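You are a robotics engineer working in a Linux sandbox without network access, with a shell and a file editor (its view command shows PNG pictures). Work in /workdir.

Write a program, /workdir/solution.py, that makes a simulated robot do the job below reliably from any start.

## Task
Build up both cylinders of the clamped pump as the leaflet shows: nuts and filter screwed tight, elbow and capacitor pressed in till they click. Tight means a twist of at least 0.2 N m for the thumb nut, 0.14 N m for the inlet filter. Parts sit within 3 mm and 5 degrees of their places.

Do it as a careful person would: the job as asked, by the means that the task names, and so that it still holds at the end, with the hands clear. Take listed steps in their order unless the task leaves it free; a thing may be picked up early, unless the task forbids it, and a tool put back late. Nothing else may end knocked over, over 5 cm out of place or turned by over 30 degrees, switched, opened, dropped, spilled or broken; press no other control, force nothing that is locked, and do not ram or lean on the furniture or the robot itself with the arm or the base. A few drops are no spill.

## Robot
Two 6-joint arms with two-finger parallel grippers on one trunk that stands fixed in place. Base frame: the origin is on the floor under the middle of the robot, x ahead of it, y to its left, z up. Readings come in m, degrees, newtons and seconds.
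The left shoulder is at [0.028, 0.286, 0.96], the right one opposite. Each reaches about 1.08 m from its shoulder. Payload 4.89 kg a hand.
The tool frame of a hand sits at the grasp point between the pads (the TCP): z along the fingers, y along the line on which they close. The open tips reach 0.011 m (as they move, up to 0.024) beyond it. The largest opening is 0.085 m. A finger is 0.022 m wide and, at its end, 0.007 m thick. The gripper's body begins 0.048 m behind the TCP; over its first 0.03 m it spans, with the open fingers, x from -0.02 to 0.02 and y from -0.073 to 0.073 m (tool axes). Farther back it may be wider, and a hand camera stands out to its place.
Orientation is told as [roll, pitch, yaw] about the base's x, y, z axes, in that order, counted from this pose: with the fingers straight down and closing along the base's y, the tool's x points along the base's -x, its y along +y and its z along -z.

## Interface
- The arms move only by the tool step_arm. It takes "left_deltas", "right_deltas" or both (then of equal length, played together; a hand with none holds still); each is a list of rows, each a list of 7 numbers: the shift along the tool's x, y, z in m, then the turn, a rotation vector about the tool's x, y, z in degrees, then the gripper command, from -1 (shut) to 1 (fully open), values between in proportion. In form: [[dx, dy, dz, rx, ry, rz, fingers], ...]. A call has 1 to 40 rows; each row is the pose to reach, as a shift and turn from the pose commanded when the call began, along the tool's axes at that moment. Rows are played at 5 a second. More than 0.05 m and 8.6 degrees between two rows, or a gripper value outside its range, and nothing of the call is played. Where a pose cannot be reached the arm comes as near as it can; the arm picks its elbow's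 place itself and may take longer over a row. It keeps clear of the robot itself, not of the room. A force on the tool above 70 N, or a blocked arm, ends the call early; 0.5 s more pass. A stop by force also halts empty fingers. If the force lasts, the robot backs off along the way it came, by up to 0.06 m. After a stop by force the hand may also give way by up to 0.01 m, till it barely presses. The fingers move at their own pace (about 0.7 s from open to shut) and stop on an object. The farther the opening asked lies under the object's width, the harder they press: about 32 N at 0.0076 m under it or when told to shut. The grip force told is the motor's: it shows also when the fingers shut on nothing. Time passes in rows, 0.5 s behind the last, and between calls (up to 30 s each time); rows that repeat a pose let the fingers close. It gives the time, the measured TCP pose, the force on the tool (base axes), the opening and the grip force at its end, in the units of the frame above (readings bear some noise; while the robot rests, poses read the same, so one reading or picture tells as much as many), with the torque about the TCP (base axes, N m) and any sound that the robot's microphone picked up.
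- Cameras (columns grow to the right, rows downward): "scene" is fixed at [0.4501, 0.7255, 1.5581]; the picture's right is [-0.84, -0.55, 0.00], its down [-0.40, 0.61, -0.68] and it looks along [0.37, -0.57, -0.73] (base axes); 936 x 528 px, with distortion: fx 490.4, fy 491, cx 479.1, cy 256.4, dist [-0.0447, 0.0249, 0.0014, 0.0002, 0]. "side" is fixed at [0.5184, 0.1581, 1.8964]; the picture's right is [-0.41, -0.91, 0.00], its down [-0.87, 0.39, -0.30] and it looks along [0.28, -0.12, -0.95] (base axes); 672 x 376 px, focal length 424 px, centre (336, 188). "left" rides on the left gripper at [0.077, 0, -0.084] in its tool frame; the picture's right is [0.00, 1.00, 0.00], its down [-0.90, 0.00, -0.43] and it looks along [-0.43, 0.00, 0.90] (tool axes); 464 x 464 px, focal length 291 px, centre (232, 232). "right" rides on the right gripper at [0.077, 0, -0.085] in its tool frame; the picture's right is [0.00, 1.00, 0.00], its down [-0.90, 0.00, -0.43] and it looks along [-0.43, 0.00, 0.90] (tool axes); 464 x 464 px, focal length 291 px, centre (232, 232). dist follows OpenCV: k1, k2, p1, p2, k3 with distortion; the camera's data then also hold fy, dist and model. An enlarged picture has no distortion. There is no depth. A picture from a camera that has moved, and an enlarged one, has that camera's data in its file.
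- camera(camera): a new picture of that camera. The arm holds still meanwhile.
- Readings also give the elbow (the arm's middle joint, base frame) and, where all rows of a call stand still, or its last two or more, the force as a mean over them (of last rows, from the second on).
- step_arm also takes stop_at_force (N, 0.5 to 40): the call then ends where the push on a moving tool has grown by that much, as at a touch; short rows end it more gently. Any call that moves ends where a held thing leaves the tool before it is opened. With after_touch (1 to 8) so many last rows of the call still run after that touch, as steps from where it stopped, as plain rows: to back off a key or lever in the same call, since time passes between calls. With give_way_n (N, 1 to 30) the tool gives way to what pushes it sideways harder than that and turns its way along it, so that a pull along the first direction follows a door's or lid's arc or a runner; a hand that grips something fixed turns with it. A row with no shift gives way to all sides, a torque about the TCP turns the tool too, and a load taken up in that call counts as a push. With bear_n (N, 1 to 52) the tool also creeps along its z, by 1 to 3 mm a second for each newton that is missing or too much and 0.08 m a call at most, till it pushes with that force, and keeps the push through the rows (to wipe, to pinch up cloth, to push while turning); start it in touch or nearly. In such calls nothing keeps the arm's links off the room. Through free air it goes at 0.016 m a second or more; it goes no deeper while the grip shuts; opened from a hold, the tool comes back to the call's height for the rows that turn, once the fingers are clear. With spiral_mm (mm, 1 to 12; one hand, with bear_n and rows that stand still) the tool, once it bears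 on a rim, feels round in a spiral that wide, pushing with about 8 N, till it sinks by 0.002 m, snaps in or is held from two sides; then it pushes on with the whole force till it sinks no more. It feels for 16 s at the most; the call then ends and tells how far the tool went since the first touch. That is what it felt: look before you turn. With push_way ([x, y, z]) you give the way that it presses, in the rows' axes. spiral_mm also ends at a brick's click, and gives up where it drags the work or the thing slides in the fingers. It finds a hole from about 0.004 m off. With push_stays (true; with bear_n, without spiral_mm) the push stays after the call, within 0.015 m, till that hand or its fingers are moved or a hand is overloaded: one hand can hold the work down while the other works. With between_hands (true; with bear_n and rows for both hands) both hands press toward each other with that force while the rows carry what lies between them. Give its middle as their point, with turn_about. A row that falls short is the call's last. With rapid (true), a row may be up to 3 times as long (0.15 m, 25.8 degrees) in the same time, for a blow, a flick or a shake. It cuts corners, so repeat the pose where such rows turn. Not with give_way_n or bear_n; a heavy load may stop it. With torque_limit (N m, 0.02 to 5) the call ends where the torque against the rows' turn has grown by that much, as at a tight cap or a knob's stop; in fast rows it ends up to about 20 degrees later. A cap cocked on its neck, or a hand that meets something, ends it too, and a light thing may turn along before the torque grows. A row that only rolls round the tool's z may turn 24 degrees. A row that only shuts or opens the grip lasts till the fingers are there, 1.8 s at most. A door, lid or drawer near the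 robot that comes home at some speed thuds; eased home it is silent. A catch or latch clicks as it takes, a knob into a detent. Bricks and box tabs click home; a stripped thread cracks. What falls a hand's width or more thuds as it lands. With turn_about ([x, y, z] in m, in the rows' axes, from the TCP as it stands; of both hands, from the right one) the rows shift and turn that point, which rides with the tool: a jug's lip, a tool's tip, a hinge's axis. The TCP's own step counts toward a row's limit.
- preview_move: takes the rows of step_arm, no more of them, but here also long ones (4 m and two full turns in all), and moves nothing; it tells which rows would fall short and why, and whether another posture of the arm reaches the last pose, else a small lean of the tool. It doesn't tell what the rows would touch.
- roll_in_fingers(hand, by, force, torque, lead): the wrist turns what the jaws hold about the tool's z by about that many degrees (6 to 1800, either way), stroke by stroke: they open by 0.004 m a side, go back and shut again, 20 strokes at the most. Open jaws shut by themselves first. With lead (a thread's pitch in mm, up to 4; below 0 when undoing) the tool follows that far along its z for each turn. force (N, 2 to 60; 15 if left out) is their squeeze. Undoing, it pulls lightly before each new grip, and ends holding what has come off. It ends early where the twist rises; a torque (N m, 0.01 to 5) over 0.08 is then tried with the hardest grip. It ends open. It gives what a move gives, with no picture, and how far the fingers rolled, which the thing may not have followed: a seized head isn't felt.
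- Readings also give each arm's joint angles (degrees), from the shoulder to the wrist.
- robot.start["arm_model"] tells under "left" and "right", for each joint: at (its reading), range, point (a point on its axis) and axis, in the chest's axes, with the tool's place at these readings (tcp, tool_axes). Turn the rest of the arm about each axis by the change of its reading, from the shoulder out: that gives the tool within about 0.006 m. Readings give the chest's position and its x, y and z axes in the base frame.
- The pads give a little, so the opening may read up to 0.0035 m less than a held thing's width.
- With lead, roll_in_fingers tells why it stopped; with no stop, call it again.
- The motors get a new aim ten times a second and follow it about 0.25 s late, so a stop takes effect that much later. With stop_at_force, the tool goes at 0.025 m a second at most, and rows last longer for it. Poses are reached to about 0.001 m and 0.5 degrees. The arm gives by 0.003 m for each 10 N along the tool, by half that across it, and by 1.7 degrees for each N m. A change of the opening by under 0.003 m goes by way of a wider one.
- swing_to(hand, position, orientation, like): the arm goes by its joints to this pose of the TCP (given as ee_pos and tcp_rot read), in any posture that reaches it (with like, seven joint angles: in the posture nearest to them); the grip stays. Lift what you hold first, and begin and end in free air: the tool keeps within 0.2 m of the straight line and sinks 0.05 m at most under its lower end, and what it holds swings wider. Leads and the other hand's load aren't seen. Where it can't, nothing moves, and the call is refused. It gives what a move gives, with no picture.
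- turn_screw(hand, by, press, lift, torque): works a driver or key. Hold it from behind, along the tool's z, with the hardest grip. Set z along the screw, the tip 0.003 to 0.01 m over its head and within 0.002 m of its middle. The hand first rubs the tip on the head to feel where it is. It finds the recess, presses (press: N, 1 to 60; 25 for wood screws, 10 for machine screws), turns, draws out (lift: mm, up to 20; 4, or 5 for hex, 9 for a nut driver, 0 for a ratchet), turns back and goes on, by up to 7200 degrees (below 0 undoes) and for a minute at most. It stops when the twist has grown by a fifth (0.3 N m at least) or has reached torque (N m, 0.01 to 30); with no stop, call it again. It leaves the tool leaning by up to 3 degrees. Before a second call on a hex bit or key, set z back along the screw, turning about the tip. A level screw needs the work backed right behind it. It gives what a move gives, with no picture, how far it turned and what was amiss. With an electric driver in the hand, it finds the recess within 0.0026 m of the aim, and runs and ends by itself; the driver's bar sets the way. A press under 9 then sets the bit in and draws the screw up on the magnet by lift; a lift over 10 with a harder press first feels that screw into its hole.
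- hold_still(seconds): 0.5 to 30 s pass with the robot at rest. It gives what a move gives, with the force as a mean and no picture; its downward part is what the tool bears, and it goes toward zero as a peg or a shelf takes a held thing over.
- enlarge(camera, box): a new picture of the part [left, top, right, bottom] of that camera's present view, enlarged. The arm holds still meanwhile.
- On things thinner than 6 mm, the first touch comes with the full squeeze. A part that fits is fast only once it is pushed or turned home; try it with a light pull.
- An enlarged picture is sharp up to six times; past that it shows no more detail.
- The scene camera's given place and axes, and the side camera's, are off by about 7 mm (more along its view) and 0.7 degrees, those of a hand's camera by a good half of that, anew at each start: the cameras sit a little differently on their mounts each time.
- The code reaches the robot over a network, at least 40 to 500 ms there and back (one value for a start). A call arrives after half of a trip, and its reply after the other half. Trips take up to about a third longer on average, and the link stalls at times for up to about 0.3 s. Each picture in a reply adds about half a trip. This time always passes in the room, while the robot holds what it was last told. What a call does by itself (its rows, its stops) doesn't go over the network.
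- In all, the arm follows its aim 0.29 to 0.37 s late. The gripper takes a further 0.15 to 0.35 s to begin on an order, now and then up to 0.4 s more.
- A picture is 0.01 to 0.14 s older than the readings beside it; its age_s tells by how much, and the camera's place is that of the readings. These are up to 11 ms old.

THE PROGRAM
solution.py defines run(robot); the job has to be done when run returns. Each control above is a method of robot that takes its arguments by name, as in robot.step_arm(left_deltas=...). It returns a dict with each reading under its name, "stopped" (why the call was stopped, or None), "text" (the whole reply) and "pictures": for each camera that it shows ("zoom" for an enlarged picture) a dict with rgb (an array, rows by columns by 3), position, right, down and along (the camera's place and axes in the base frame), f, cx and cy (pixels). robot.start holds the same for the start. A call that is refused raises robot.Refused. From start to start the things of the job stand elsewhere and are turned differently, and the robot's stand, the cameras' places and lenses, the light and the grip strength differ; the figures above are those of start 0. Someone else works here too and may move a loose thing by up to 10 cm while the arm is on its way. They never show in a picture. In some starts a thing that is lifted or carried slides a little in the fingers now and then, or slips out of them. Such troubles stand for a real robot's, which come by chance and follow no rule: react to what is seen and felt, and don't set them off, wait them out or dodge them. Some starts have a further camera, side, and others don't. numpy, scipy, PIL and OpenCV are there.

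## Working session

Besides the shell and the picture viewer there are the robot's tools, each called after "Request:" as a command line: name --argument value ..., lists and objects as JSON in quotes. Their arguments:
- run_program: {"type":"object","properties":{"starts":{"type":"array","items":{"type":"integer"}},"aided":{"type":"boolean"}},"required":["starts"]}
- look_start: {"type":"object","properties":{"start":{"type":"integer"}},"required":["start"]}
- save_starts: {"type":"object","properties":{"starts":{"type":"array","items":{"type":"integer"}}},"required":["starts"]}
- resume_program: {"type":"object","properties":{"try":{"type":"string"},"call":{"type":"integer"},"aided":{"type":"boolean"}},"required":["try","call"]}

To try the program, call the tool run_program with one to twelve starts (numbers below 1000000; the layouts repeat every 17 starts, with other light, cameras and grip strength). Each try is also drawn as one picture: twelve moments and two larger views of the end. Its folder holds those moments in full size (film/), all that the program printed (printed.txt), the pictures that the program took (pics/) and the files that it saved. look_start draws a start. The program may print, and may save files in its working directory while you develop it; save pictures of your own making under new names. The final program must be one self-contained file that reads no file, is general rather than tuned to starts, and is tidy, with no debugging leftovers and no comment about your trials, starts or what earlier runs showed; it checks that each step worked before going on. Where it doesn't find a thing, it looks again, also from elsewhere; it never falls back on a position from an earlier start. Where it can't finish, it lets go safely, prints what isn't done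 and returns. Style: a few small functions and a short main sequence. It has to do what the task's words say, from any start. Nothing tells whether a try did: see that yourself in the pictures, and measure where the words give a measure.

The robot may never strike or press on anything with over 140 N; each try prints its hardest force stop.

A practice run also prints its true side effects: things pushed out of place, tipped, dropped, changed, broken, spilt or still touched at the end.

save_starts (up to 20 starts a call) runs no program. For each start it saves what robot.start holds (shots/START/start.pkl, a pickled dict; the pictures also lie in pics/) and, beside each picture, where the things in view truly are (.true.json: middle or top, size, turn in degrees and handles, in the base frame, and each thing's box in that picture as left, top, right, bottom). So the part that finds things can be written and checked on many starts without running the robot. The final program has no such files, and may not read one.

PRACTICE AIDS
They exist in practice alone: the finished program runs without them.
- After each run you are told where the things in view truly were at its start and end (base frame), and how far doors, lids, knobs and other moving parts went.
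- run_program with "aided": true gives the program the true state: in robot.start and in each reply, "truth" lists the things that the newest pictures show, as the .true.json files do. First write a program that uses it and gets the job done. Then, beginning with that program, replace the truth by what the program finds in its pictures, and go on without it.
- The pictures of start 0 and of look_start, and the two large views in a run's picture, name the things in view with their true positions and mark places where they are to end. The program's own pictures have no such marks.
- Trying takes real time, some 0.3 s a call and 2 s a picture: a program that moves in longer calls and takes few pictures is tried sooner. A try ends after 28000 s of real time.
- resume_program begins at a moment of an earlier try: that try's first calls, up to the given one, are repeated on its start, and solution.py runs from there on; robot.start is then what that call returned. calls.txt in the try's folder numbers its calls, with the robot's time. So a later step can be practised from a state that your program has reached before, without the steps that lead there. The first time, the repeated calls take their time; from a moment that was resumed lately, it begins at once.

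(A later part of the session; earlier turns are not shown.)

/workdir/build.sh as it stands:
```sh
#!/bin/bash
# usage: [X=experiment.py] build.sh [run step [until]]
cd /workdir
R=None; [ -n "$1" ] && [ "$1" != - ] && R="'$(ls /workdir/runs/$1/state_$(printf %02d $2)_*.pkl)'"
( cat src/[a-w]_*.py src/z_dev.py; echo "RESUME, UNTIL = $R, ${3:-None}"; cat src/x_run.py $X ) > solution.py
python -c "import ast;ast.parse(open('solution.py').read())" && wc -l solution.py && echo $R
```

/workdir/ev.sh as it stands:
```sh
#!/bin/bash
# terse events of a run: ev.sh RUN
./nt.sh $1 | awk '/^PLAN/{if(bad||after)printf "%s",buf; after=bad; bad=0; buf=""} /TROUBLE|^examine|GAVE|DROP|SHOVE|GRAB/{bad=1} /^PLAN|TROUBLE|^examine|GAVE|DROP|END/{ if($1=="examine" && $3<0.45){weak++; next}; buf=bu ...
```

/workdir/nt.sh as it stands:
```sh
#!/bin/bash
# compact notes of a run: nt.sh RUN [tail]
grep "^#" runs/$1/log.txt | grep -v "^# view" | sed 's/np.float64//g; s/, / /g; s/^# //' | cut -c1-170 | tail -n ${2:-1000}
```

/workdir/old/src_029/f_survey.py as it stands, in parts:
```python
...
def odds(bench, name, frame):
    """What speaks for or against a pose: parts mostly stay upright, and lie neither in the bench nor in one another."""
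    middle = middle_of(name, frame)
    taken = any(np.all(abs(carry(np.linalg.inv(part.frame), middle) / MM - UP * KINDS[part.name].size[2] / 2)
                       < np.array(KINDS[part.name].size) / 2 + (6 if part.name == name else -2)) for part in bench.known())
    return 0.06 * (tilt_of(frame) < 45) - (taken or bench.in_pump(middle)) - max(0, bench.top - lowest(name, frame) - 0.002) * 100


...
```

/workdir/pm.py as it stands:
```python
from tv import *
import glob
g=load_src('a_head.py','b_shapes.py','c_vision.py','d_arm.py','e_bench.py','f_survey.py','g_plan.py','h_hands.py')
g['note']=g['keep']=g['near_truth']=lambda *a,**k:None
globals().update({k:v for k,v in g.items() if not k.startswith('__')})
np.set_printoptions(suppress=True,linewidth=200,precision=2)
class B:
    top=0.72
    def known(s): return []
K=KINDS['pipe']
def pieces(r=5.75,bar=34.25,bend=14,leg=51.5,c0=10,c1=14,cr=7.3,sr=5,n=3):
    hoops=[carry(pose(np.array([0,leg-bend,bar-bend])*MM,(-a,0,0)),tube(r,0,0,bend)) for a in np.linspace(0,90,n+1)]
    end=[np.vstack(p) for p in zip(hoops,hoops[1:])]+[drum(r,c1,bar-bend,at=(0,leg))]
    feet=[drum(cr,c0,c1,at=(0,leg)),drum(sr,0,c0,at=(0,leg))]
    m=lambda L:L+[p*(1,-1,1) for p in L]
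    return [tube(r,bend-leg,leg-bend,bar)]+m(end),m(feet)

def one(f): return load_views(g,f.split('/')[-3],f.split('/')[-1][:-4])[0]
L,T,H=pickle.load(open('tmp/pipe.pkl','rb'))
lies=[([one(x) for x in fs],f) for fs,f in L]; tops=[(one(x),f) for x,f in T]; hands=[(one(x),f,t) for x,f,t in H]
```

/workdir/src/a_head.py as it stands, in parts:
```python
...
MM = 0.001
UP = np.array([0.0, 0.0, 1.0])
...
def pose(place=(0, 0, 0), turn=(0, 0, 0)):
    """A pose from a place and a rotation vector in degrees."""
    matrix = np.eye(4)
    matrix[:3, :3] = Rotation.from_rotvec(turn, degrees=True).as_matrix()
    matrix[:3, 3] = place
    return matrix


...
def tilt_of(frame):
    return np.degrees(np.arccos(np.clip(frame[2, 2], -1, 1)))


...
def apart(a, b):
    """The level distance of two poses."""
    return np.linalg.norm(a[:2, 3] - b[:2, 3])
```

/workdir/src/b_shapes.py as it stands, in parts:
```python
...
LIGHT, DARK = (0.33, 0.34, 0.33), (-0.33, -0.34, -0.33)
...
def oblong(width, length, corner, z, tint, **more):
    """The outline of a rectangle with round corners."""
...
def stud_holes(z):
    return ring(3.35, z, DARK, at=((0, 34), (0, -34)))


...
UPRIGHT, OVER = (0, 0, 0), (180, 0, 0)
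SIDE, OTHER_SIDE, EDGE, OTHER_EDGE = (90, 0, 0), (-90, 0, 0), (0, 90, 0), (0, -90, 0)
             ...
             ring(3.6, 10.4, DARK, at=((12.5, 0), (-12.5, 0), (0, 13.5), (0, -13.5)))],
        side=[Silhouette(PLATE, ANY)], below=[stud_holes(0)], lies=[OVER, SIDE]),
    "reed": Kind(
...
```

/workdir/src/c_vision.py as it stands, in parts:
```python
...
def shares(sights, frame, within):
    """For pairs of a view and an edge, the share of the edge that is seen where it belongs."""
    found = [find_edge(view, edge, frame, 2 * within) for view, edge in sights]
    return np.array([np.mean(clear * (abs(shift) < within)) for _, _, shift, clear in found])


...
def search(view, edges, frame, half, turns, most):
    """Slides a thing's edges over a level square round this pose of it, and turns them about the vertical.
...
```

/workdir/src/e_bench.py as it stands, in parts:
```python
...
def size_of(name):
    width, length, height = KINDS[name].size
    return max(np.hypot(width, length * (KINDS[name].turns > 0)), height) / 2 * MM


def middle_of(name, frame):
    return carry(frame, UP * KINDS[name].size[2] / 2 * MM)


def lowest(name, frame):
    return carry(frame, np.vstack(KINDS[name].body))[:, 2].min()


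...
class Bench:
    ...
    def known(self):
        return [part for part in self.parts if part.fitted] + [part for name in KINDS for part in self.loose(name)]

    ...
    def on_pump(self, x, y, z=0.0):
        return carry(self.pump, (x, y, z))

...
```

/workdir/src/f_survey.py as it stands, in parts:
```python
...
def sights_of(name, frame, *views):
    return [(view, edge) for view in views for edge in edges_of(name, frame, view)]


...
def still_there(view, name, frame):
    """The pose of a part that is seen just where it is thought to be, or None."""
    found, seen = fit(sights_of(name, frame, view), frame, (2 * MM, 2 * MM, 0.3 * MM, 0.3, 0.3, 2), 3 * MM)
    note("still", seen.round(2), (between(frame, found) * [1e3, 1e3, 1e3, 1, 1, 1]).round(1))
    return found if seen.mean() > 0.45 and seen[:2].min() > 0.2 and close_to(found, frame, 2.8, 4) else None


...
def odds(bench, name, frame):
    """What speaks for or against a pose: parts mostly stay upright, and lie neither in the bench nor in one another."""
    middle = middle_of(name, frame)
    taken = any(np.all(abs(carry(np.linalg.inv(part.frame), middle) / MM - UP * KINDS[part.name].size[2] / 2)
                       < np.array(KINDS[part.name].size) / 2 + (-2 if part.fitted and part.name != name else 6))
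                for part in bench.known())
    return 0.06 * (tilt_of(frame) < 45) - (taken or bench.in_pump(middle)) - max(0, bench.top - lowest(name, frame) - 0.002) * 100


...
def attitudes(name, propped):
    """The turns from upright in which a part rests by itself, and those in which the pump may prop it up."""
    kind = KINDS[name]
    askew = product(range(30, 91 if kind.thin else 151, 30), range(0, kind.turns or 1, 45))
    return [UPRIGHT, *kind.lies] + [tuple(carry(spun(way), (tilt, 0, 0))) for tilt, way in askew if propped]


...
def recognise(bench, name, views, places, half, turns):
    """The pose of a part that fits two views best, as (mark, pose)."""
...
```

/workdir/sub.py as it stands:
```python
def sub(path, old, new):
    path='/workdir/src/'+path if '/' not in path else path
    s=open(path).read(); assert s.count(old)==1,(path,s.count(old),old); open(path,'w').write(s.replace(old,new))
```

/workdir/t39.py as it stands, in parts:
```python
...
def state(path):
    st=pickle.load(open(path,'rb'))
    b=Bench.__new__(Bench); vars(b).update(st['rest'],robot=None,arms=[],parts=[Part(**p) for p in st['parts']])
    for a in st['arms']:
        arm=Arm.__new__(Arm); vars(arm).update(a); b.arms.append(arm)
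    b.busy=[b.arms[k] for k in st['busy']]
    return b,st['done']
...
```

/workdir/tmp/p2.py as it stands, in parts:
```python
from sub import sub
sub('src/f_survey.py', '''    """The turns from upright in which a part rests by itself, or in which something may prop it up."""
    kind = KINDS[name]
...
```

View /workdir/tmp/v.png

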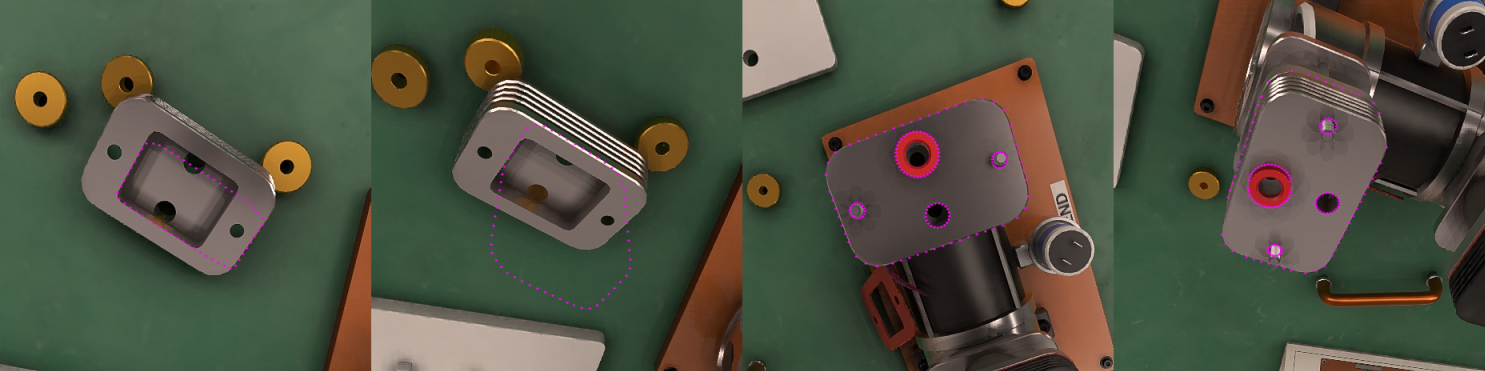

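```bash
cd /workdir; cat > t45.py <<'EOF'
import re,glob,numpy as np,collections,ast
R=collections.defaultdict(list)
for f in sorted(glob.glob('runs/02[7-9]*/log.txt')):
    L=[l for l in open(f) if l.startswith('#')]
    for a,b,c in zip(L,L[1:],L[2:]):
        m=re.match(r'# view \d+ done (.*)',a)
        if m and c.startswith('# still'):
            s=ast.literal_eval(re.match(r'# still (\[.*?\])',c)[1]); t=re.search(r'TRUE (\[.*?\]) t(\d+)',b)
            R[m[1]].append((np.round(s,2).tolist(), t and int(np.linalg.norm(ast.literal_eval(t[1])))))
for n,v in R.items():
    ok=[s for s,t in v if np.mean(s)>0.45]
    print(n,len(ok),'min mean %.2f'%min(map(np.mean,ok)),'min first2 %.2f'%min(min(s[:2]) for s in ok),[(s,t) for s,t in v if 0.2<np.mean(s)<0.55 or (np.mean(s)>0.45 and min(s[:2])<0.35)])
EOF
python t45.py
```

```text
capacitor 7 min mean 0.84 min first2 0.77 []
sleeve 17 min mean 0.59 min first2 0.22 [([0.22, 0.97], 1)]
plate 26 min mean 0.75 min first2 0.57 [([0.31], 480)]
reed 8 min mean 0.83 min first2 0.67 []
keeper 8 min mean 0.76 min first2 0.60 []
gasket 7 min mean 0.79 min first2 0.70 []
inlet head 6 min mean 0.57 min first2 0.38 [([0.43, 0.0], 1), ([0.69, 0.03], 3)]
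outlet head 4 min mean 0.57 min first2 0.15 [([0.4], 2), ([0.15, 0.76, 1.0, 0.37], 2)]
nut 23 min mean 0.68 min first2 0.68 []
elbow 3 min mean 0.72 min first2 0.45 [([0.16, 0.36], None), ([0.34, 0.55], None)]
filter 4 min mean 0.70 min first2 0.41 []
pipe 3 min mean 0.75 min first2 0.75 []
```

```bash
cd /workdir; cat > tmp/p4.py <<'EOF'
from sub import sub
sub('src/f_survey.py', "(-2 if part.fitted and part.name != name else 6))\n                for part in bench.known())", "(6 if part.name == name else -2)) for part in bench.known())")
sub('src/f_survey.py', "seen[:2].min() > 0.2", "seen[:2].min() > 0.1")
sub('src/b_shapes.py', "below=[stud_holes(0)], lies=[OVER, SIDE]),", "below=[oblong(55.6, 85.6, 14, 0, LIGHT), stud_holes(0)], lies=[OVER, SIDE]),")
EOF
PYTHONPATH=. python tmp/p4.py; for r in 26 30 31; do grep -E '^# (view|examine)' runs/029_start$r/log.txt | grep -B2 -E 'examine plate 0\.[6-9]' | grep -v '^--' | paste - - - | cut -c1-200; done
```

```text
# view 68 examine plate	# view 69 examine plate	# examine plate 0.7641 [0.6594, -0.3329, 0.8433] tilt 149.634 low 0.0975 TRUE [0, 0, 0] t150
# view 102 examine plate	# view 103 examine plate	# examine plate 0.7507 [0.7748, 0.0071, 0.744] tilt 177.7959 low 0.005 TRUE [-86, -292, 151] t0
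# view 169 examine plate	# view 170 examine plate	# examine plate 0.675 [0.7739, -0.7098, 0.7434] tilt 180.0 low 0.0046 TRUE [-121, 390, 95] t117
# view 94 examine plate	# view 95 examine plate	# examine plate 0.7713 [1.0576, -0.4004, 0.7368] tilt 160.9505 low -0.0019 TRUE [0, 0, 2] t160
# view 103 examine plate	# view 104 examine plate	# examine plate 0.7392 [0.6193, -0.1969, 0.7389] tilt 159.1869 low -0.0006 TRUE [0, 0, 0] t160
# view 106 examine plate	# view 107 examine plate	# examine plate 0.8455 [0.6194, -0.197, 0.7385] tilt 159.3547 low -0.0009 TRUE [0, 0, 0] t160
# view 191 examine plate	# view 192 examine plate	# examine plate 0.9588 [0.6812, -0.0811, 0.7276] tilt 10.6716 low -0.0007 TRUE [0, 0, 1] t11
# view 249 examine plate	# view 250 examine plate	# examine plate 0.827 [0.89, -0.5248, 0.7429] tilt 179.9999 low 0.004 TRUE [-100, 440, 153] t0
# view 329 examine plate	# view 330 examine plate	# examine plate 0.7474 [0.8748, 0.2175, 0.7433] tilt 179.9999 low 0.0045 TRUE [-85, -303, 152] t0
```

```bash
cd /workdir; cat > t46.py <<'EOF'
from t39 import *
name='plate'
for run,st,ks in [[('029_start26',54,(68,76,102,169)),('029_start30',54,(94,103))],[('029_start30',54,(106,)),('029_start31',54,(249,329)),('027_start22',4,(71,))]][int(sys.argv[1])]:
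  b,d=state(glob.glob(f'runs/{run}/state_{st:02d}_*')[0]); b.parts=[p for p in b.parts if p.name!=name]
  for k in ks:
    vs=[one(glob.glob(f'runs/{run}/views/{j:03d}_*')[0]) for j in (k,k+1)]; f=vs[0].info['frame']; mid=middle_of(name,f)
    if k==76: mid=b.on_pump(-0.037,0.03,0.109); f=pose(mid-0.03*UP)
    m,f=recognise(b,name,vs,[np.r_[mid[:2],max(lowest(name,f)+r,b.top)] for r in (-0.008,0.008)],size_of(name)+0.035,attitudes(name,apart(f,b.pump)<0.17))
    print(run,k,round(m,2),round(tilt_of(f)),[shares(sights_of(name,f,v),f,0.6*MM).round(2) for v in vs],odds(b,name,f))
EOF
(OMP_NUM_THREADS=1 python t46.py 0 & OMP_NUM_THREADS=1 python t46.py 1; wait)
```

```text
029_start30 106 0.76 161 [array([0.95, 0.96, 1.  ]), array([0.95, 0.93, 1.  ])] 0.0
029_start31 249 0.39 90 [array([0.34], dtype=float32), array([0.53], dtype=float32)] 0.0
029_start31 329 0.29 90 [array([0.43], dtype=float32), array([0.26], dtype=float32)] 0.0
027_start22 71 0.68 139 [array([0.92, 0.63, 1.  ]), array([0.97, 0.96, 1.  ])] 0.0
029_start26 68 0.7 149 [array([0.88, 0.94, 1.  ]), array([0.86, 0.81, 0.97])] 0.0
029_start26 76 0.69 117 [array([0.7], dtype=float32), array([0.82, 0.76, 1.  ])] 0.0
029_start26 102 0.33 117 [array([0.37], dtype=float32), array([0.59], dtype=float32)] 0.0
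029_start26 169 0.34 90 [array([0.31], dtype=float32), array([0.45], dtype=float32)] 0.0
029_start30 94 0.7 161 [array([0.98, 0.93, 0.91]), array([0.97, 0.76, 1.  ])] 0.0
029_start30 103 0.76 161 [array([0.94, 1.  , 1.  ]), array([0.92, 0.91, 1.  ])] 0.0
```

```bash
cd /workdir; ./build.sh -; cp -r src old/src_030; nohup sh -c 'for i in $(seq 1 40); do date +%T; top -b -n 2 -d 20 | grep -E "^%Cpu" | tail -1; ps -eo pcpu,rss,time,cmd --sort=-pcpu | head -4 | cut -c1-110; sleep 160; done' > tmp/cpu.txt 2>&1 &
```

```text
1801 solution.py
None
```

Request:
run_program --starts '[39,42,43,46,47,48,49,40]' --aided true

```text
start 39: the program ran to its end; ended at 1998 s after 640 calls; force stops 0; side effects: none; picture: runs/030_start39/film.png
truly, at the start (base frame, m): short sleeve middle [0.738, 0.336, 0.737], turned -67.0 degrees; ported valve plate middle [0.64, -0.022, 0.73], turned 174.0 degrees; valve reed middle [0.86, 0.2, 0.742], turned -97.0 degrees; reed keeper middle [0.854, 0.153, 0.744], turned -97.0 degrees; head gasket middle [0.868, 0.272, 0.742], turned -97.0 degrees; inlet head middle [0.711, 0.096, 0.733], turned -29.0 degrees; short sleeve middle [0.689, -0.273, 0.737], turned 31.0 degrees; ported valve plate middle [0.732, -0.564, 0.73], turned -80.0 degrees; valve reed middle [0.875, -0.388, 0.742], turned -90.0 degrees; reed keeper middle [0.875, -0.34, 0.744], turned -90.0 degrees; head gasket middle [0.875, -0.46, 0.742], turned -90.0 degrees; outlet head middle [0.695, -0.382, 0.733], turned -7.0 degrees; cross pipe middle [0.783, -0.423, 0.74], turned 82.0 degrees; thumb nut middle [0.893, 0.021, 0.726], turned -169.0 degrees; thumb nut middle [0.666, -0.143, 0.726], turned -178.0 degrees; thumb nut middle [0.983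, -0.065, 0.726], turned 126.0 degrees
truly, at the end (base frame, m): short sleeve middle [0.79, -0.165, 0.859], turned -82.0 degrees; ported valve plate middle [0.79, -0.035, 0.886], turned -90.0 degrees; valve reed middle [0.79, -0.167, 0.887], turned -90.0 degrees; reed keeper middle [0.79, -0.034, 0.891], turned -90.0 degrees; head gasket middle [0.791, -0.166, 0.887], turned -90.0 degrees; inlet head middle [0.79, -0.034, 0.901], turned -90.0 degrees; short sleeve middle [0.79, -0.035, 0.859], turned 46.0 degrees; ported valve plate middle [0.791, -0.166, 0.886], turned -90.0 degrees; valve reed middle [0.791, -0.034, 0.887], turned -90.0 degrees; reed keeper middle [0.791, -0.166, 0.891], turned -90.0 degrees; head gasket middle [0.789, -0.035, 0.887], turned -90.0 degrees; outlet head middle [0.79, -0.166, 0.901], turned -90.0 degrees; cross pipe middle [0.79, -0.1, 0.92], turned -90.0 degrees; thumb nut middle [0.756, -0.166, 0.916], turned -162.0 degrees; thumb nut middle [0.824, -0.166, 0.916], turned 158.0 degrees; thumb nut middle [0.756, -0.035, 0.916], turned 42.0 degrees

start 42: the program ran to its end; ended at 2149 s after 618 calls; force stops 0; side effects: none; picture: runs/030_start42/film.png
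truly, at the start (base frame, m): short sleeve middle [0.673, 0.102, 0.737], turned -172.0 degrees; ported valve plate middle [0.623, 0.215, 0.73], turned 121.0 degrees; valve reed middle [0.825, 0.219, 0.742], turned -90.0 degrees; reed keeper middle [0.825, 0.171, 0.744], turned -90.0 degrees; head gasket middle [0.826, 0.291, 0.742], turned -90.0 degrees; inlet head middle [0.704, 0.377, 0.733], turned -22.0 degrees; short sleeve middle [0.558, -0.277, 0.737], turned -112.0 degrees; ported valve plate middle [0.693, -0.384, 0.73], turned -96.0 degrees; valve reed middle [0.828, -0.395, 0.742], turned -92.0 degrees; reed keeper middle [0.83, -0.347, 0.744], turned -92.0 degrees; head gasket middle [0.826, -0.467, 0.742], turned -92.0 degrees; outlet head middle [0.625, -0.501, 0.733], turned 106.0 degrees; cross pipe middle [0.903, -0.026, 0.74], turned -68.0 degrees; thumb nut middle [0.86, -0.203, 0.726], turned -5.0 degrees; thumb nut middle [0.671, -0.269, 0.726], turned -74.0 degrees; thumb nut middle [0.659, -0.32, 0.726], turned 19.0 degrees
truly, at the end (base frame, m): short sleeve middle [0.74, -0.034, 0.859], turned 173.0 degrees; ported valve plate middle [0.741, -0.034, 0.886], turned 90.0 degrees; valve reed middle [0.739, -0.166, 0.887], turned -91.0 degrees; reed keeper middle [0.741, -0.034, 0.891], turned -90.0 degrees; head gasket middle [0.739, -0.165, 0.887], turned -91.0 degrees; inlet head middle [0.74, -0.034, 0.901], turned -90.0 degrees; short sleeve middle [0.74, -0.166, 0.859], turned -97.0 degrees; ported valve plate middle [0.739, -0.165, 0.886], turned -91.0 degrees; valve reed middle [0.741, -0.034, 0.887], turned -90.0 degrees; reed keeper middle [0.739, -0.166, 0.891], turned -91.0 degrees; head gasket middle [0.74, -0.034, 0.887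], turned -90.0 degrees; outlet head middle [0.74, -0.166, 0.901], turned -90.0 degrees; cross pipe middle [0.74, -0.1, 0.92], turned -91.0 degrees; thumb nut middle [0.774, -0.034, 0.916], turned -70.0 degrees; thumb nut middle [0.774, -0.166, 0.916], turned 179.0 degrees; thumb nut middle [0.706, -0.034, 0.916], turned 26.0 degrees
trying again: the plate is no longer under the hand

start 43: the program ran to its end; ended at 1876 s after 570 calls; force stops 0; side effects: none; picture: runs/030_start43/film.png
truly, at the start (base frame, m): short sleeve middle [0.871, -0.383, 0.737], turned 166.0 degrees; ported valve plate middle [0.827, -0.244, 0.73], turned -82.0 degrees; valve reed middle [0.776, -0.065, 0.742], turned -89.0 degrees; reed keeper middle [0.777, -0.113, 0.744], turned -89.0 degrees; head gasket middle [0.776, 0.007, 0.742], turned -89.0 degrees; inlet head middle [0.692, 0.123, 0.733], turned -77.0 degrees; short sleeve middle [0.986, -0.58, 0.737], turned -115.0 degrees; ported valve plate middle [0.616, -0.779, 0.73], turned -160.0 degrees; valve reed middle [0.775, -0.638, 0.742], turned -90.0 degrees; reed keeper middle [0.775, -0.59, 0.744], turned -90.0 degrees; head gasket middle [0.775, -0.71, 0.742], turned -90.0 degrees; outlet head middle [0.663, -0.6, 0.733], turned -171.0 degrees; cross pipe middle [0.986, -0.411, 0.74], turned -153.0 degrees; thumb nut middle [0.548, -0.354, 0.726], turned -31.0 degrees; thumb nut middle [0.548, -0.282, 0.726], turned -106.0 degrees; thumb nut middle [0.518, -0.416, 0.726], turned -121.0 degrees
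truly, at the end (base frame, m): short sleeve middle [0.69, -0.285, 0.859], turned 165.0 degrees; ported valve plate middle [0.69, -0.416, 0.886], turned -90.0 degrees; valve reed middle [0.69, -0.285, 0.887], turned -91.0 degrees; reed keeper middle [0.689, -0.285, 0.891], turned -90.0 degrees; head gasket middle [0.689, -0.284, 0.887], turned -90.0 degrees; inlet head middle [0.69, -0.284, 0.901], turned -90.0 degrees; short sleeve middle [0.69, -0.416, 0.859], turned -116.0 degrees; ported valve plate middle [0.69, -0.285, 0.886], turned -90.0 degrees; valve reed middle [0.69, -0.416, 0.887], turned -90.0 degrees; reed keeper middle [0.689, -0.416, 0.891], turned -91.0 degrees; head gasket middle [0.69, -0.415, 0.887], turned -90.0 degrees; outlet head middle [0.689, -0.416, 0.901], turned -90.0 degrees; cross pipe middle [0.691, -0.35, 0.92], turned 90.0 degrees; thumb nut middle [0.656, -0.416, 0.916], turned 89.0 degrees; thumb nut middle [0.724, -0.285, 0.916], turned -144.0 degrees; thumb nut middle [0.656, -0.285, 0.916], turned -128.0 degrees

start 46: the program ran to its end; ended at 2855 s after 888 calls; force stops 0; side effects: none; picture: runs/030_start46/film.png
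truly, at the start (base frame, m): short sleeve middle [0.617, 0.226, 0.737], turned -6.0 degrees; ported valve plate middle [0.793, 0.467, 0.73], turned 133.0 degrees; valve reed middle [0.881, 0.26, 0.742], turned -97.0 degrees; reed keeper middle [0.875, 0.212, 0.744], turned -97.0 degrees; head gasket middle [0.891, 0.331, 0.742], turned -97.0 degrees; inlet head middle [0.694, 0.304, 0.733], turned 174.0 degrees; short sleeve middle [0.637, -0.223, 0.737], turned 175.0 degrees; ported valve plate middle [0.746, -0.287, 0.73], turned -167.0 degrees; valve reed middle [0.871, -0.34, 0.742], turned -87.0 degrees; reed keeper middle [0.868, -0.292, 0.744], turned -87.0 degrees; head gasket middle [0.875, -0.412, 0.742], turned -87.0 degrees; outlet head middle [0.68, -0.511, 0.733], turned 15.0 degrees; cross pipe middle [1.056, -0.261, 0.74], turned -120.0 degrees; thumb nut middle [0.721, 0.187, 0.726], turned -140.0 degrees; thumb nut middle [0.936, -0.013, 0.726], turned -31.0 degrees; thumb nut middle [0.632, -0.05, 0.726], turned 47.0 degrees
truly, at the end (base frame, m): short sleeve middle [0.79, 0.016, 0.859], turned -37.0 degrees; ported valve plate middle [0.79, -0.116, 0.886], turned 90.0 degrees; valve reed middle [0.789, 0.015, 0.887], turned -90.0 degrees; reed keeper middle [0.791, -0.115, 0.891], turned -90.0 degrees; head gasket middle [0.789, 0.015, 0.887], turned -90.0 degrees; inlet head middle [0.79, 0.015, 0.901], turned -90.0 degrees; short sleeve middle [0.79, -0.116, 0.859], turned -171.0 degrees; ported valve plate middle [0.789, 0.015, 0.886], turned -90.0 degrees; valve reed middle [0.791, -0.115, 0.887], turned -90.0 degrees; reed keeper middle [0.789, 0.014, 0.891], turned -90.0 degrees; head gasket middle [0.789, -0.116, 0.887], turned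 -91.0 degrees; outlet head middle [0.79, -0.116, 0.901], turned -90.0 degrees; cross pipe middle [0.79, -0.051, 0.92], turned -90.0 degrees; thumb nut middle [0.756, 0.015, 0.916], turned 149.0 degrees; thumb nut middle [0.824, -0.116, 0.916], turned 168.0 degrees; thumb nut middle [0.824, 0.015, 0.916], turned 25.0 degrees
trying again: the elbow is no longer under the hand
trying again: the right arm did not arrive (stopped in row 8 (right hand): the held thing left the tool; the commanded pose is now the measured one)
trying again: the elbow did not come up with the hand
trying again: the elbow did not click
trying again: the elbow is not where it was
trying again: the elbow is not where it was
trying again: the fingers have no hold on the elbow
trying again: the elbow is not where it was
trying again: the right arm did not arrive (stopped in row 21 (right hand): the held thing left the tool; the commanded pose is now the measured one)

start 47: the program ran to its end; ended at 1872 s after 632 calls; force stops 0; side effects: none; picture: runs/030_start47/film.png
truly, at the start (base frame, m): short sleeve middle [0.677, -0.105, 0.737], turned -26.0 degrees; ported valve plate middle [0.913, -0.356, 0.73], turned 10.0 degrees; valve reed middle [0.837, -0.12, 0.742], turned -90.0 degrees; reed keeper middle [0.837, -0.168, 0.744], turned -90.0 degrees; head gasket middle [0.837, -0.048, 0.742], turned -90.0 degrees; inlet head middle [0.616, 0.053, 0.733], turned 19.0 degrees; short sleeve middle [0.581, -0.335, 0.737], turned -149.0 degrees; ported valve plate middle [0.622, -0.666, 0.73], turned -96.0 degrees; valve reed middle [0.751, -0.736, 0.742], turned -92.0 degrees; reed keeper middle [0.753, -0.688, 0.744], turned -92.0 degrees; head gasket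 middle [0.748, -0.808, 0.742], turned -92.0 degrees; outlet head middle [0.601, -0.871, 0.733], turned -158.0 degrees; cross pipe middle [0.945, -0.432, 0.74], turned 174.0 degrees; thumb nut middle [0.723, -0.56, 0.726], turned -167.0 degrees; thumb nut middle [0.579, -0.111, 0.726], turned -83.0 degrees; thumb nut middle [0.593, -0.457, 0.726], turned -21.0 degrees
truly, at the end (base frame, m): short sleeve middle [0.74, -0.466, 0.859], turned -53.0 degrees; ported valve plate middle [0.741, -0.334, 0.886], turned 90.0 degrees; valve reed middle [0.74, -0.334, 0.887], turned -90.0 degrees; reed keeper middle [0.741, -0.334, 0.891], turned -90.0 degrees; head gasket middle [0.739, -0.335, 0.887], turned -90.0 degrees; inlet head middle [0.74, -0.335, 0.901], turned -90.0 degrees; short sleeve middle [0.74, -0.335, 0.859], turned -149.0 degrees; ported valve plate middle [0.739, -0.466, 0.886], turned -90.0 degrees; valve reed middle [0.739, -0.467, 0.887], turned -90.0 degrees; reed keeper middle [0.739, -0.467, 0.891], turned -91.0 degrees; head gasket middle [0.739, -0.466, 0.887], turned -90.0 degrees; outlet head middle [0.739, -0.465, 0.901], turned -90.0 degrees; cross pipe middle [0.74, -0.4, 0.92], turned 90.0 degrees; thumb nut middle [0.706, -0.466, 0.916], turned 88.0 degrees; thumb nut middle [0.774, -0.466, 0.916], turned -165.0 degrees; thumb nut middle [0.774, -0.335, 0.916], turned -45.0 degrees
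trying again: the right arm did not arrive (stopped in row 9 (right hand): the held thing left the tool; the commanded pose is now the measured one)
trying again: the outlet head did not come up with the hand

start 48: the program ran to its end; ended at 2411 s after 620 calls; force stops 0; side effects: none; picture: runs/030_start48/film.png
truly, at the start (base frame, m): short sleeve middle [0.887, -0.158, 0.737], turned 54.0 degrees; ported valve plate middle [0.621, -0.074, 0.73], turned -83.0 degrees; valve reed middle [0.874, 0.145, 0.742], turned -90.0 degrees; reed keeper middle [0.874, 0.097, 0.744], turned -90.0 degrees; head gasket middle [0.875, 0.217, 0.742], turned -90.0 degrees; inlet head middle [0.678, 0.027, 0.733], turned 106.0 degrees; short sleeve middle [0.986, -0.206, 0.737], turned 59.0 degrees; ported valve plate middle [0.67, -0.375, 0.73], turned -108.0 degrees; valve reed middle [0.889, -0.453, 0.742], turned -89.0 degrees; reed keeper middle [0.888, -0.405, 0.744], turned -89.0 degrees; head gasket middle [0.89, -0.525, 0.742], turned -89.0 degrees; outlet head middle [0.679, -0.57, 0.733], turned -153.0 degrees; cross pipe middle [1.097, -0.395, 0.74], turned -121.0 degrees; thumb nut middle [0.765, 0.152, 0.726], turned -41.0 degrees; thumb nut middle [0.895, -0.058, 0.726], turned 172.0 degrees; thumb nut middle [0.769, -0.552, 0.726], turned -144.0 degrees
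truly, at the end (base frame, m): short sleeve middle [0.79, -0.085, 0.859], turned 69.0 degrees; ported valve plate middle [0.79, -0.085, 0.886], turned -90.0 degrees; valve reed middle [0.789, -0.216, 0.887], turned -90.0 degrees; reed keeper middle [0.79, -0.084, 0.891], turned -91.0 degrees; head gasket middle [0.79, -0.216, 0.887], turned -90.0 degrees; inlet head middle [0.79, -0.084, 0.901], turned -90.0 degrees; short sleeve middle [0.79, -0.215, 0.859], turned 28.0 degrees; ported valve plate middle [0.789, -0.216, 0.886], turned -90.0 degrees; valve reed middle [0.79, -0.085, 0.887], turned -90.0 degrees; reed keeper middle [0.789, -0.216, 0.891], turned -90.0 degrees; head gasket middle [0.79, -0.084, 0.887], turned -90.0 degrees; outlet head middle [0.791, -0.216, 0.901], turned -90.0 degrees; cross pipe middle [0.791, -0.15, 0.92], turned -90.0 degrees; thumb nut middle [0.824, -0.084, 0.916], turned -108.0 degrees; thumb nut middle [0.756, -0.216, 0.916], turned -167.0 degrees; thumb nut middle [0.824, -0.216, 0.916], turned 179.0 degrees
trying again: the elbow lies askew in the fingers

start 49: the program ran to its end; ended at 2535 s after 702 calls; force stops 0; side effects: none; picture: runs/030_start49/film.png
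truly, at the start (base frame, m): short sleeve middle [0.62, -0.167, 0.737], turned -116.0 degrees; ported valve plate middle [0.729, 0.052, 0.73], turned -161.0 degrees; valve reed middle [0.887, 0.146, 0.742], turned -83.0 degrees; reed keeper middle [0.893, 0.098, 0.744], turned -83.0 degrees; head gasket middle [0.879, 0.218, 0.742], turned -83.0 degrees; inlet head middle [0.654, 0.194, 0.733], turned -85.0 degrees; short sleeve middle [0.633, -0.313, 0.737], turned -18.0 degrees; ported valve plate middle [0.66, -0.418, 0.73], turned -146.0 degrees; valve reed middle [0.84, -0.444, 0.742], turned -75.0 degrees; reed keeper middle [0.828, -0.397, 0.744], turned -75.0 degrees; head gasket middle [0.858, -0.513, 0.742], turned -75.0 degrees; outlet head middle [0.674, -0.537, 0.733], turned -63.0 degrees; cross pipe middle [1.048, -0.476, 0.74], turned -104.0 degrees; thumb nut middle [0.881, -0.092, 0.726], turned 56.0 degrees; thumb nut middle [0.921, -0.038, 0.726], turned -18.0 degrees; thumb nut middle [0.656, -0.02, 0.726], turned 127.0 degrees
truly, at the end (base frame, m): short sleeve middle [0.79, -0.085, 0.859], turned -116.0 degrees; ported valve plate middle [0.79, -0.085, 0.886], turned -91.0 degrees; valve reed middle [0.79, -0.215, 0.887], turned -91.0 degrees; reed keeper middle [0.79, -0.086, 0.891], turned -91.0 degrees; head gasket middle [0.789, -0.216, 0.887], turned -91.0 degrees; inlet head middle [0.79, -0.085, 0.901], turned -91.0 degrees; short sleeve middle [0.79, -0.216, 0.859], turned -20.0 degrees; ported valve plate middle [0.789, -0.216, 0.886], turned -91.0 degrees; valve reed middle [0.79, -0.086, 0.887], turned -91.0 degrees; reed keeper middle [0.79, -0.215, 0.891], turned -91.0 degrees; head gasket middle [0.79, -0.085, 0.887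], turned -91.0 degrees; outlet head middle [0.789, -0.216, 0.901], turned -91.0 degrees; cross pipe middle [0.789, -0.151, 0.92], turned -90.0 degrees; thumb nut middle [0.824, -0.216, 0.916], turned 141.0 degrees; thumb nut middle [0.756, -0.216, 0.916], turned -33.0 degrees; thumb nut middle [0.756, -0.085, 0.916], turned 97.0 degrees
trying again: the left arm did not arrive (stopped in row 10 (left hand): the held thing left the tool; the commanded pose is now the measured one)
trying again: the right arm did not arrive (stopped in row 10 (right hand): the held thing left the tool; the commanded pose is now the measured one)

start 40: the program ran to its end; ended at 2200 s after 701 calls; force stops 0; side effects: none; picture: runs/030_start40/film.png
truly, at the start (base frame, m): short sleeve middle [0.475, 0.511, 0.737], turned -60.0 degrees; ported valve plate middle [0.302, 0.59, 0.73], turned -127.0 degrees; valve reed middle [0.537, 0.703, 0.742], turned -53.0 degrees; reed keeper middle [0.566, 0.664, 0.744], turned -53.0 degrees; head gasket middle [0.493, 0.76, 0.742], turned -53.0 degrees; inlet head middle [0.278, 0.733, 0.733], turned -111.0 degrees; short sleeve middle [0.974, 0.494, 0.737], turned -141.0 degrees; ported valve plate middle [0.585, 0.276, 0.73], turned 60.0 degrees; valve reed middle [0.905, 0.252, 0.742], turned -35.0 degrees; reed keeper middle [0.865, 0.28, 0.744], turned -35.0 degrees; head gasket middle [0.964, 0.211, 0.742], turned -35.0 degrees; outlet head middle [0.819, 0.159, 0.733], turned -134.0 degrees; cross pipe middle [0.838, 0.536, 0.74], turned -65.0 degrees; thumb nut middle [0.668, 0.58, 0.726], turned -63.0 degrees; thumb nut middle [0.35, 0.677, 0.726], turned 13.0 degrees; thumb nut middle [0.774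, 0.511, 0.726], turned 173.0 degrees
truly, at the end (base frame, m): short sleeve middle [0.618, 0.499, 0.859], turned -61.0 degrees; ported valve plate middle [0.711, 0.405, 0.886], turned -45.0 degrees; valve reed middle [0.618, 0.498, 0.887], turned -46.0 degrees; reed keeper middle [0.711, 0.405, 0.891], turned 135.0 degrees; head gasket middle [0.618, 0.499, 0.887], turned -46.0 degrees; inlet head middle [0.618, 0.499, 0.901], turned -46.0 degrees; short sleeve middle [0.712, 0.406, 0.859], turned -123.0 degrees; ported valve plate middle [0.618, 0.498, 0.886], turned 134.0 degrees; valve reed middle [0.711, 0.405, 0.887], turned -45.0 degrees; reed keeper middle [0.618, 0.498, 0.891], turned -46.0 degrees; head gasket middle [0.711, 0.406, 0.887], turned -45.0 degrees; outlet head middle [0.711, 0.406, 0.901], turned -45.0 degrees; cross pipe middle [0.664, 0.452, 0.92], turned -45.0 degrees; thumb nut middle [0.594, 0.475, 0.916], turned 120.0 degrees; thumb nut middle [0.687, 0.382, 0.916], turned -69.0 degrees; thumb nut middle [0.642, 0.523, 0.916], turned 172.0 degrees
trying again: the left arm did not arrive (stopped in row 11 (left hand): the held thing left the tool; the commanded pose is now the measured one)
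trying again: the hand met something on its way to the keeper
trying again: the hand met something on its way to the keeper
trying again: the nut did not come up with the hand
trying again: the left arm did not arrive (stopped in row 16 (left hand): the held thing left the tool; the commanded pose is now the measured one)
```

```bash
cd /workdir; cat tmp/cpu.txt | awk 'NR%6==1||NR%6==2||NR%6==4' | head -30 | cut -c1-130; for s in 39 42 43 46 47 48 49 40; do echo == $s $(stat -c %y runs/030_start$s/log.txt | cut -c12-19); ./ev.sh 030_start$s | cut -c1-150 | tail -48; done
```

```text
04:18:29
%Cpu(s):  0.4 us,  0.4 sy,  0.0 ni, 99.2 id,  0.0 wa,  0.0 hi,  0.0 si,  0.0 st 
04:21:29
%Cpu(s): 96.5 us,  2.8 sy,  0.0 ni,  0.0 id,  0.0 wa,  0.0 hi,  0.0 si,  0.6 st 
04:24:30
%Cpu(s): 87.8 us,  3.4 sy,  0.0 ni,  0.0 id,  0.0 wa,  0.0 hi,  0.0 si,  8.8 st 
04:27:30
%Cpu(s): 59.7 us,  8.4 sy,  0.0 ni, 25.7 id,  0.0 wa,  0.0 hi,  0.1 si,  6.1 st 
04:30:31
%Cpu(s): 29.5 us,  3.7 sy,  0.0 ni, 65.3 id,  0.0 wa,  0.0 hi,  0.2 si,  1.2 st 
04:33:31
%Cpu(s): 58.1 us,  7.4 sy,  0.0 ni, 31.5 id,  0.0 wa,  0.0 hi,  0.1 si,  2.8 st 
04:36:31
%Cpu(s): 11.8 us,  2.4 sy,  0.0 ni, 85.7 id,  0.0 wa,  0.0 hi,  0.1 si,  0.1 st 
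04:39:31
%Cpu(s):  2.3 us,  1.0 sy,  0.0 ni, 96.4 id,  0.0 wa,  0.0 hi,  0.1 si,  0.3 st 
04:42:32
%Cpu(s):  0.9 us,  1.0 sy,  0.0 ni, 97.7 id,  0.0 wa,  0.0 hi,  0.0 si,  0.4 st 
04:45:32
%Cpu(s):  0.8 us,  1.0 sy,  0.0 ni, 98.1 id,  0.0 wa,  0.0 hi,  0.0 si,  0.1 st 
== 39 04:52:28
== 42 04:57:40
PLAN plate right 0.3 seat lean 0 0 [0.692 -0.385 0.72] tilt 0 0 349.9
TROUBLE the plate is no longer under the hand
examine plate 1.085 [0.682 -0.412 0.720] tilt 0.000 low -0.0 TRUE [0 -1 0] t0
PLAN plate right 0.4 seat lean 0 0 [0.682 -0.412 0.72] tilt 0 0 372.0
== 43 04:51:03
== 46 05:09:57
PLAN elbow left 9.1 STOP lean 15 15 [0.932 0.031 0.72] tilt 0 0 116.7
TROUBLE the elbow is no longer under the hand
(1 weak) examine elbow 0.754 [1.010 0.078 0.727] tilt 89.999 low 0.0 
PLAN elbow left 20.0 STOP lean 38 38 [1.011 0.079 0.728] tilt 90 90 326.6
PLAN plate right 0.6 seat lean 0 0 [0.746 -0.287 0.72] tilt 0 0 544.5
TROUBLE the right arm did not arrive (stopped in row 8 (right hand): the held thing left the tool; the commanded pose is now 
examine plate 1.089 [0.749 -0.269 0.72] tilt 0.000 low -0.0 TRUE [0 0 1] t0
PLAN plate right 0.6 seat lean 0 0 [0.75 -0.27 0.72] tilt 0 0 586.1
PLAN elbow right 6.7 seat lean 45 45 [0.626 -0.321 0.728] tilt 90 0 2172.0
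TROUBLE the elbow did not come up with the hand
examine elbow 0.852 [0.625 -0.329 0.727] tilt 89.999 low 0.0 
PLAN elbow right 6.8 seat lean 52 38 [0.626 -0.33 0.728] tilt 90 0 2212.2
TROUBLE once the elbow did not click
TROUBLE the elbow did not click
PLAN elbow right 1.0 seat lean 7 8 [0.663 -0.313 0.72] tilt 0 0 2367.2
TROUBLE the elbow is not where it was
PLAN elbow right 1.0 seat lean 7 8 [0.663 -0.313 0.72] tilt 0 0 2381.0
TROUBLE the elbow is not where it was
PLAN elbow right 1.2 seat lean 8 8 [0.663 -0.313 0.72] tilt 0 0 2396.9
TROUBLE the fingers have no hold on the elbow
PLAN elbow right 0.0 GRAB lean 0 0 [0.661 -0.315 0.72] tilt 0 0 2417.1
TROUBLE the elbow is not where it was
examine elbow 0.797 [0.641 -0.311 0.727] tilt 90.0 low 0.0 
PLAN elbow right 0.2 GRAB lean 0 0 [0.641 -0.311 0.728] tilt 90 90 2437.6
PLAN elbow right 6.6 seat lean 45 45 [0.754 -0.554 0.728] tilt 90 0 2488.3
TROUBLE the right arm did not arrive (stopped in row 21 (right hand): the held thing left the tool; the commanded pose is now
examine elbow 0.761 [0.776 -0.240 0.727] tilt 90.000 low -0.0 
examine elbow 0.737 [0.776 -0.240 0.727] tilt 90.0 low -0.0 
PLAN elbow right 10.4 STOP lean 45 45 [0.776 -0.24 0.728] tilt 90 0 2563.6
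== 47 04:51:24
PLAN keeper right 0.2 seat lean 0 0 [0.837 -0.169 0.741] tilt 0 0 436.0
TROUBLE the right arm did not arrive (stopped in row 9 (right hand): the held thing left the tool; the commanded pose is now 
examine keeper 0.925 [0.819 -0.197 0.733] tilt 0.0 low 0.013 TRUE [1 1 -2] t0
PLAN keeper right 0.2 seat lean 0 0 [0.819 -0.198 0.733] tilt 0 0 469.9
PLAN outlet head right 0.5 seat lean 0 0 [0.6 -0.871 0.72] tilt 0 0 678.9
TROUBLE the outlet head did not come up with the hand
examine outlet head 1.02 [0.601 -0.871 0.719] tilt 0.000 low -0.0 TRUE [0 0 0] t0
PLAN outlet head right 1.1 seat lean 15 15 [0.601 -0.871 0.72] tilt 0 0 715.5
== 48 04:59:28
PLAN elbow right 9.3 STOP lean 15 15 [0.978 -0.111 0.72] tilt 0 0 170.8
TROUBLE the elbow lies askew in the fingers
examine elbow 0.793 [0.656 -0.731 0.727] tilt 90.000 low -0.0 
PLAN capacitor right 0.6 seat lean 8 8 [0.898 -0.273 0.72] tilt 0 0 268.8
== 49 05:14:06
PLAN keeper left 0.5 seat lean 7 8 [0.892 0.098 0.741] tilt 0 0 506.4
TROUBLE the left arm did not arrive (stopped in row 10 (left hand): the held thing left the tool; the commanded pose is now t
examine keeper 0.948 [0.857 0.064 0.732] tilt 0.0 low 0.012 TRUE [0 0 -1] t0
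PLAN keeper left 0.5 seat lean 8 8 [0.858 0.064 0.732] tilt 0 0 546.3
PLAN nut right 0.4 seat lean 0 0 [0.656 -0.02 0.72] tilt 0 0 1224.9
TROUBLE the right arm did not arrive (stopped in row 10 (right hand): the held thing left the tool; the commanded pose is now
examine nut 1.039 [0.669 -0.030 0.718] tilt 0.000 low -0.000 TRUE [0 0 1] t0
PLAN nut right 0.4 seat lean 0 0 [0.669 -0.031 0.719] tilt 0 0 1261.3
== 40 05:00:05
PLAN keeper left 0.3 seat lean 0 0 [0.565 0.664 0.741] tilt 0 0 479.9
TROUBLE the left arm did not arrive (stopped in row 11 (left hand): the held thing left the tool; the commanded pose is now t
examine keeper 0.775 [0.551 0.638 0.733] tilt 0.0 low 0.013 TRUE [0 1 -2] t180
examine keeper 0.937 [0.551 0.638 0.733] tilt 0.0 low 0.013 TRUE [0 0 -2] t180
PLAN keeper left 0.3 seat lean 0 0 [0.552 0.639 0.734] tilt 0 0 531.1
TROUBLE the hand met something on its way to the keeper
PLAN keeper left 0.6 seat lean 0 0 [0.865 0.279 0.741] tilt 0 0 547.4
PLAN keeper left 0.9 seat lean 0 0 [0.552 0.639 0.734] tilt 0 0 590.1
TROUBLE the hand met something on its way to the keeper
PLAN keeper left 0.2 GRAB lean 0 0 [0.552 0.638 0.734] tilt 0 0 606.2
PLAN keeper left 1.0 seat lean 0 0 [0.31 0.869 0.72] tilt 0 0 644.3
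PLAN nut left 0.7 seat lean 0 0 [0.774 0.51 0.72] tilt 0 0 946.9
TROUBLE the nut did not come up with the hand
PLAN nut left 0.8 seat lean 0 0 [0.773 0.512 0.72] tilt 0 0 976.3
PLAN nut left 0.7 seat lean 0 0 [0.351 0.676 0.72] tilt 0 0 1700.5
TROUBLE the left arm did not arrive (stopped in row 16 (left hand): the held thing left the tool; the commanded pose is now t
examine nut 1.004 [0.469 0.572 0.719] tilt 0.000 low -0.000 TRUE [0 0 1] t0
PLAN nut left 0.5 seat lean 0 0 [0.47 0.572 0.719] tilt 0 0 1741.4
```

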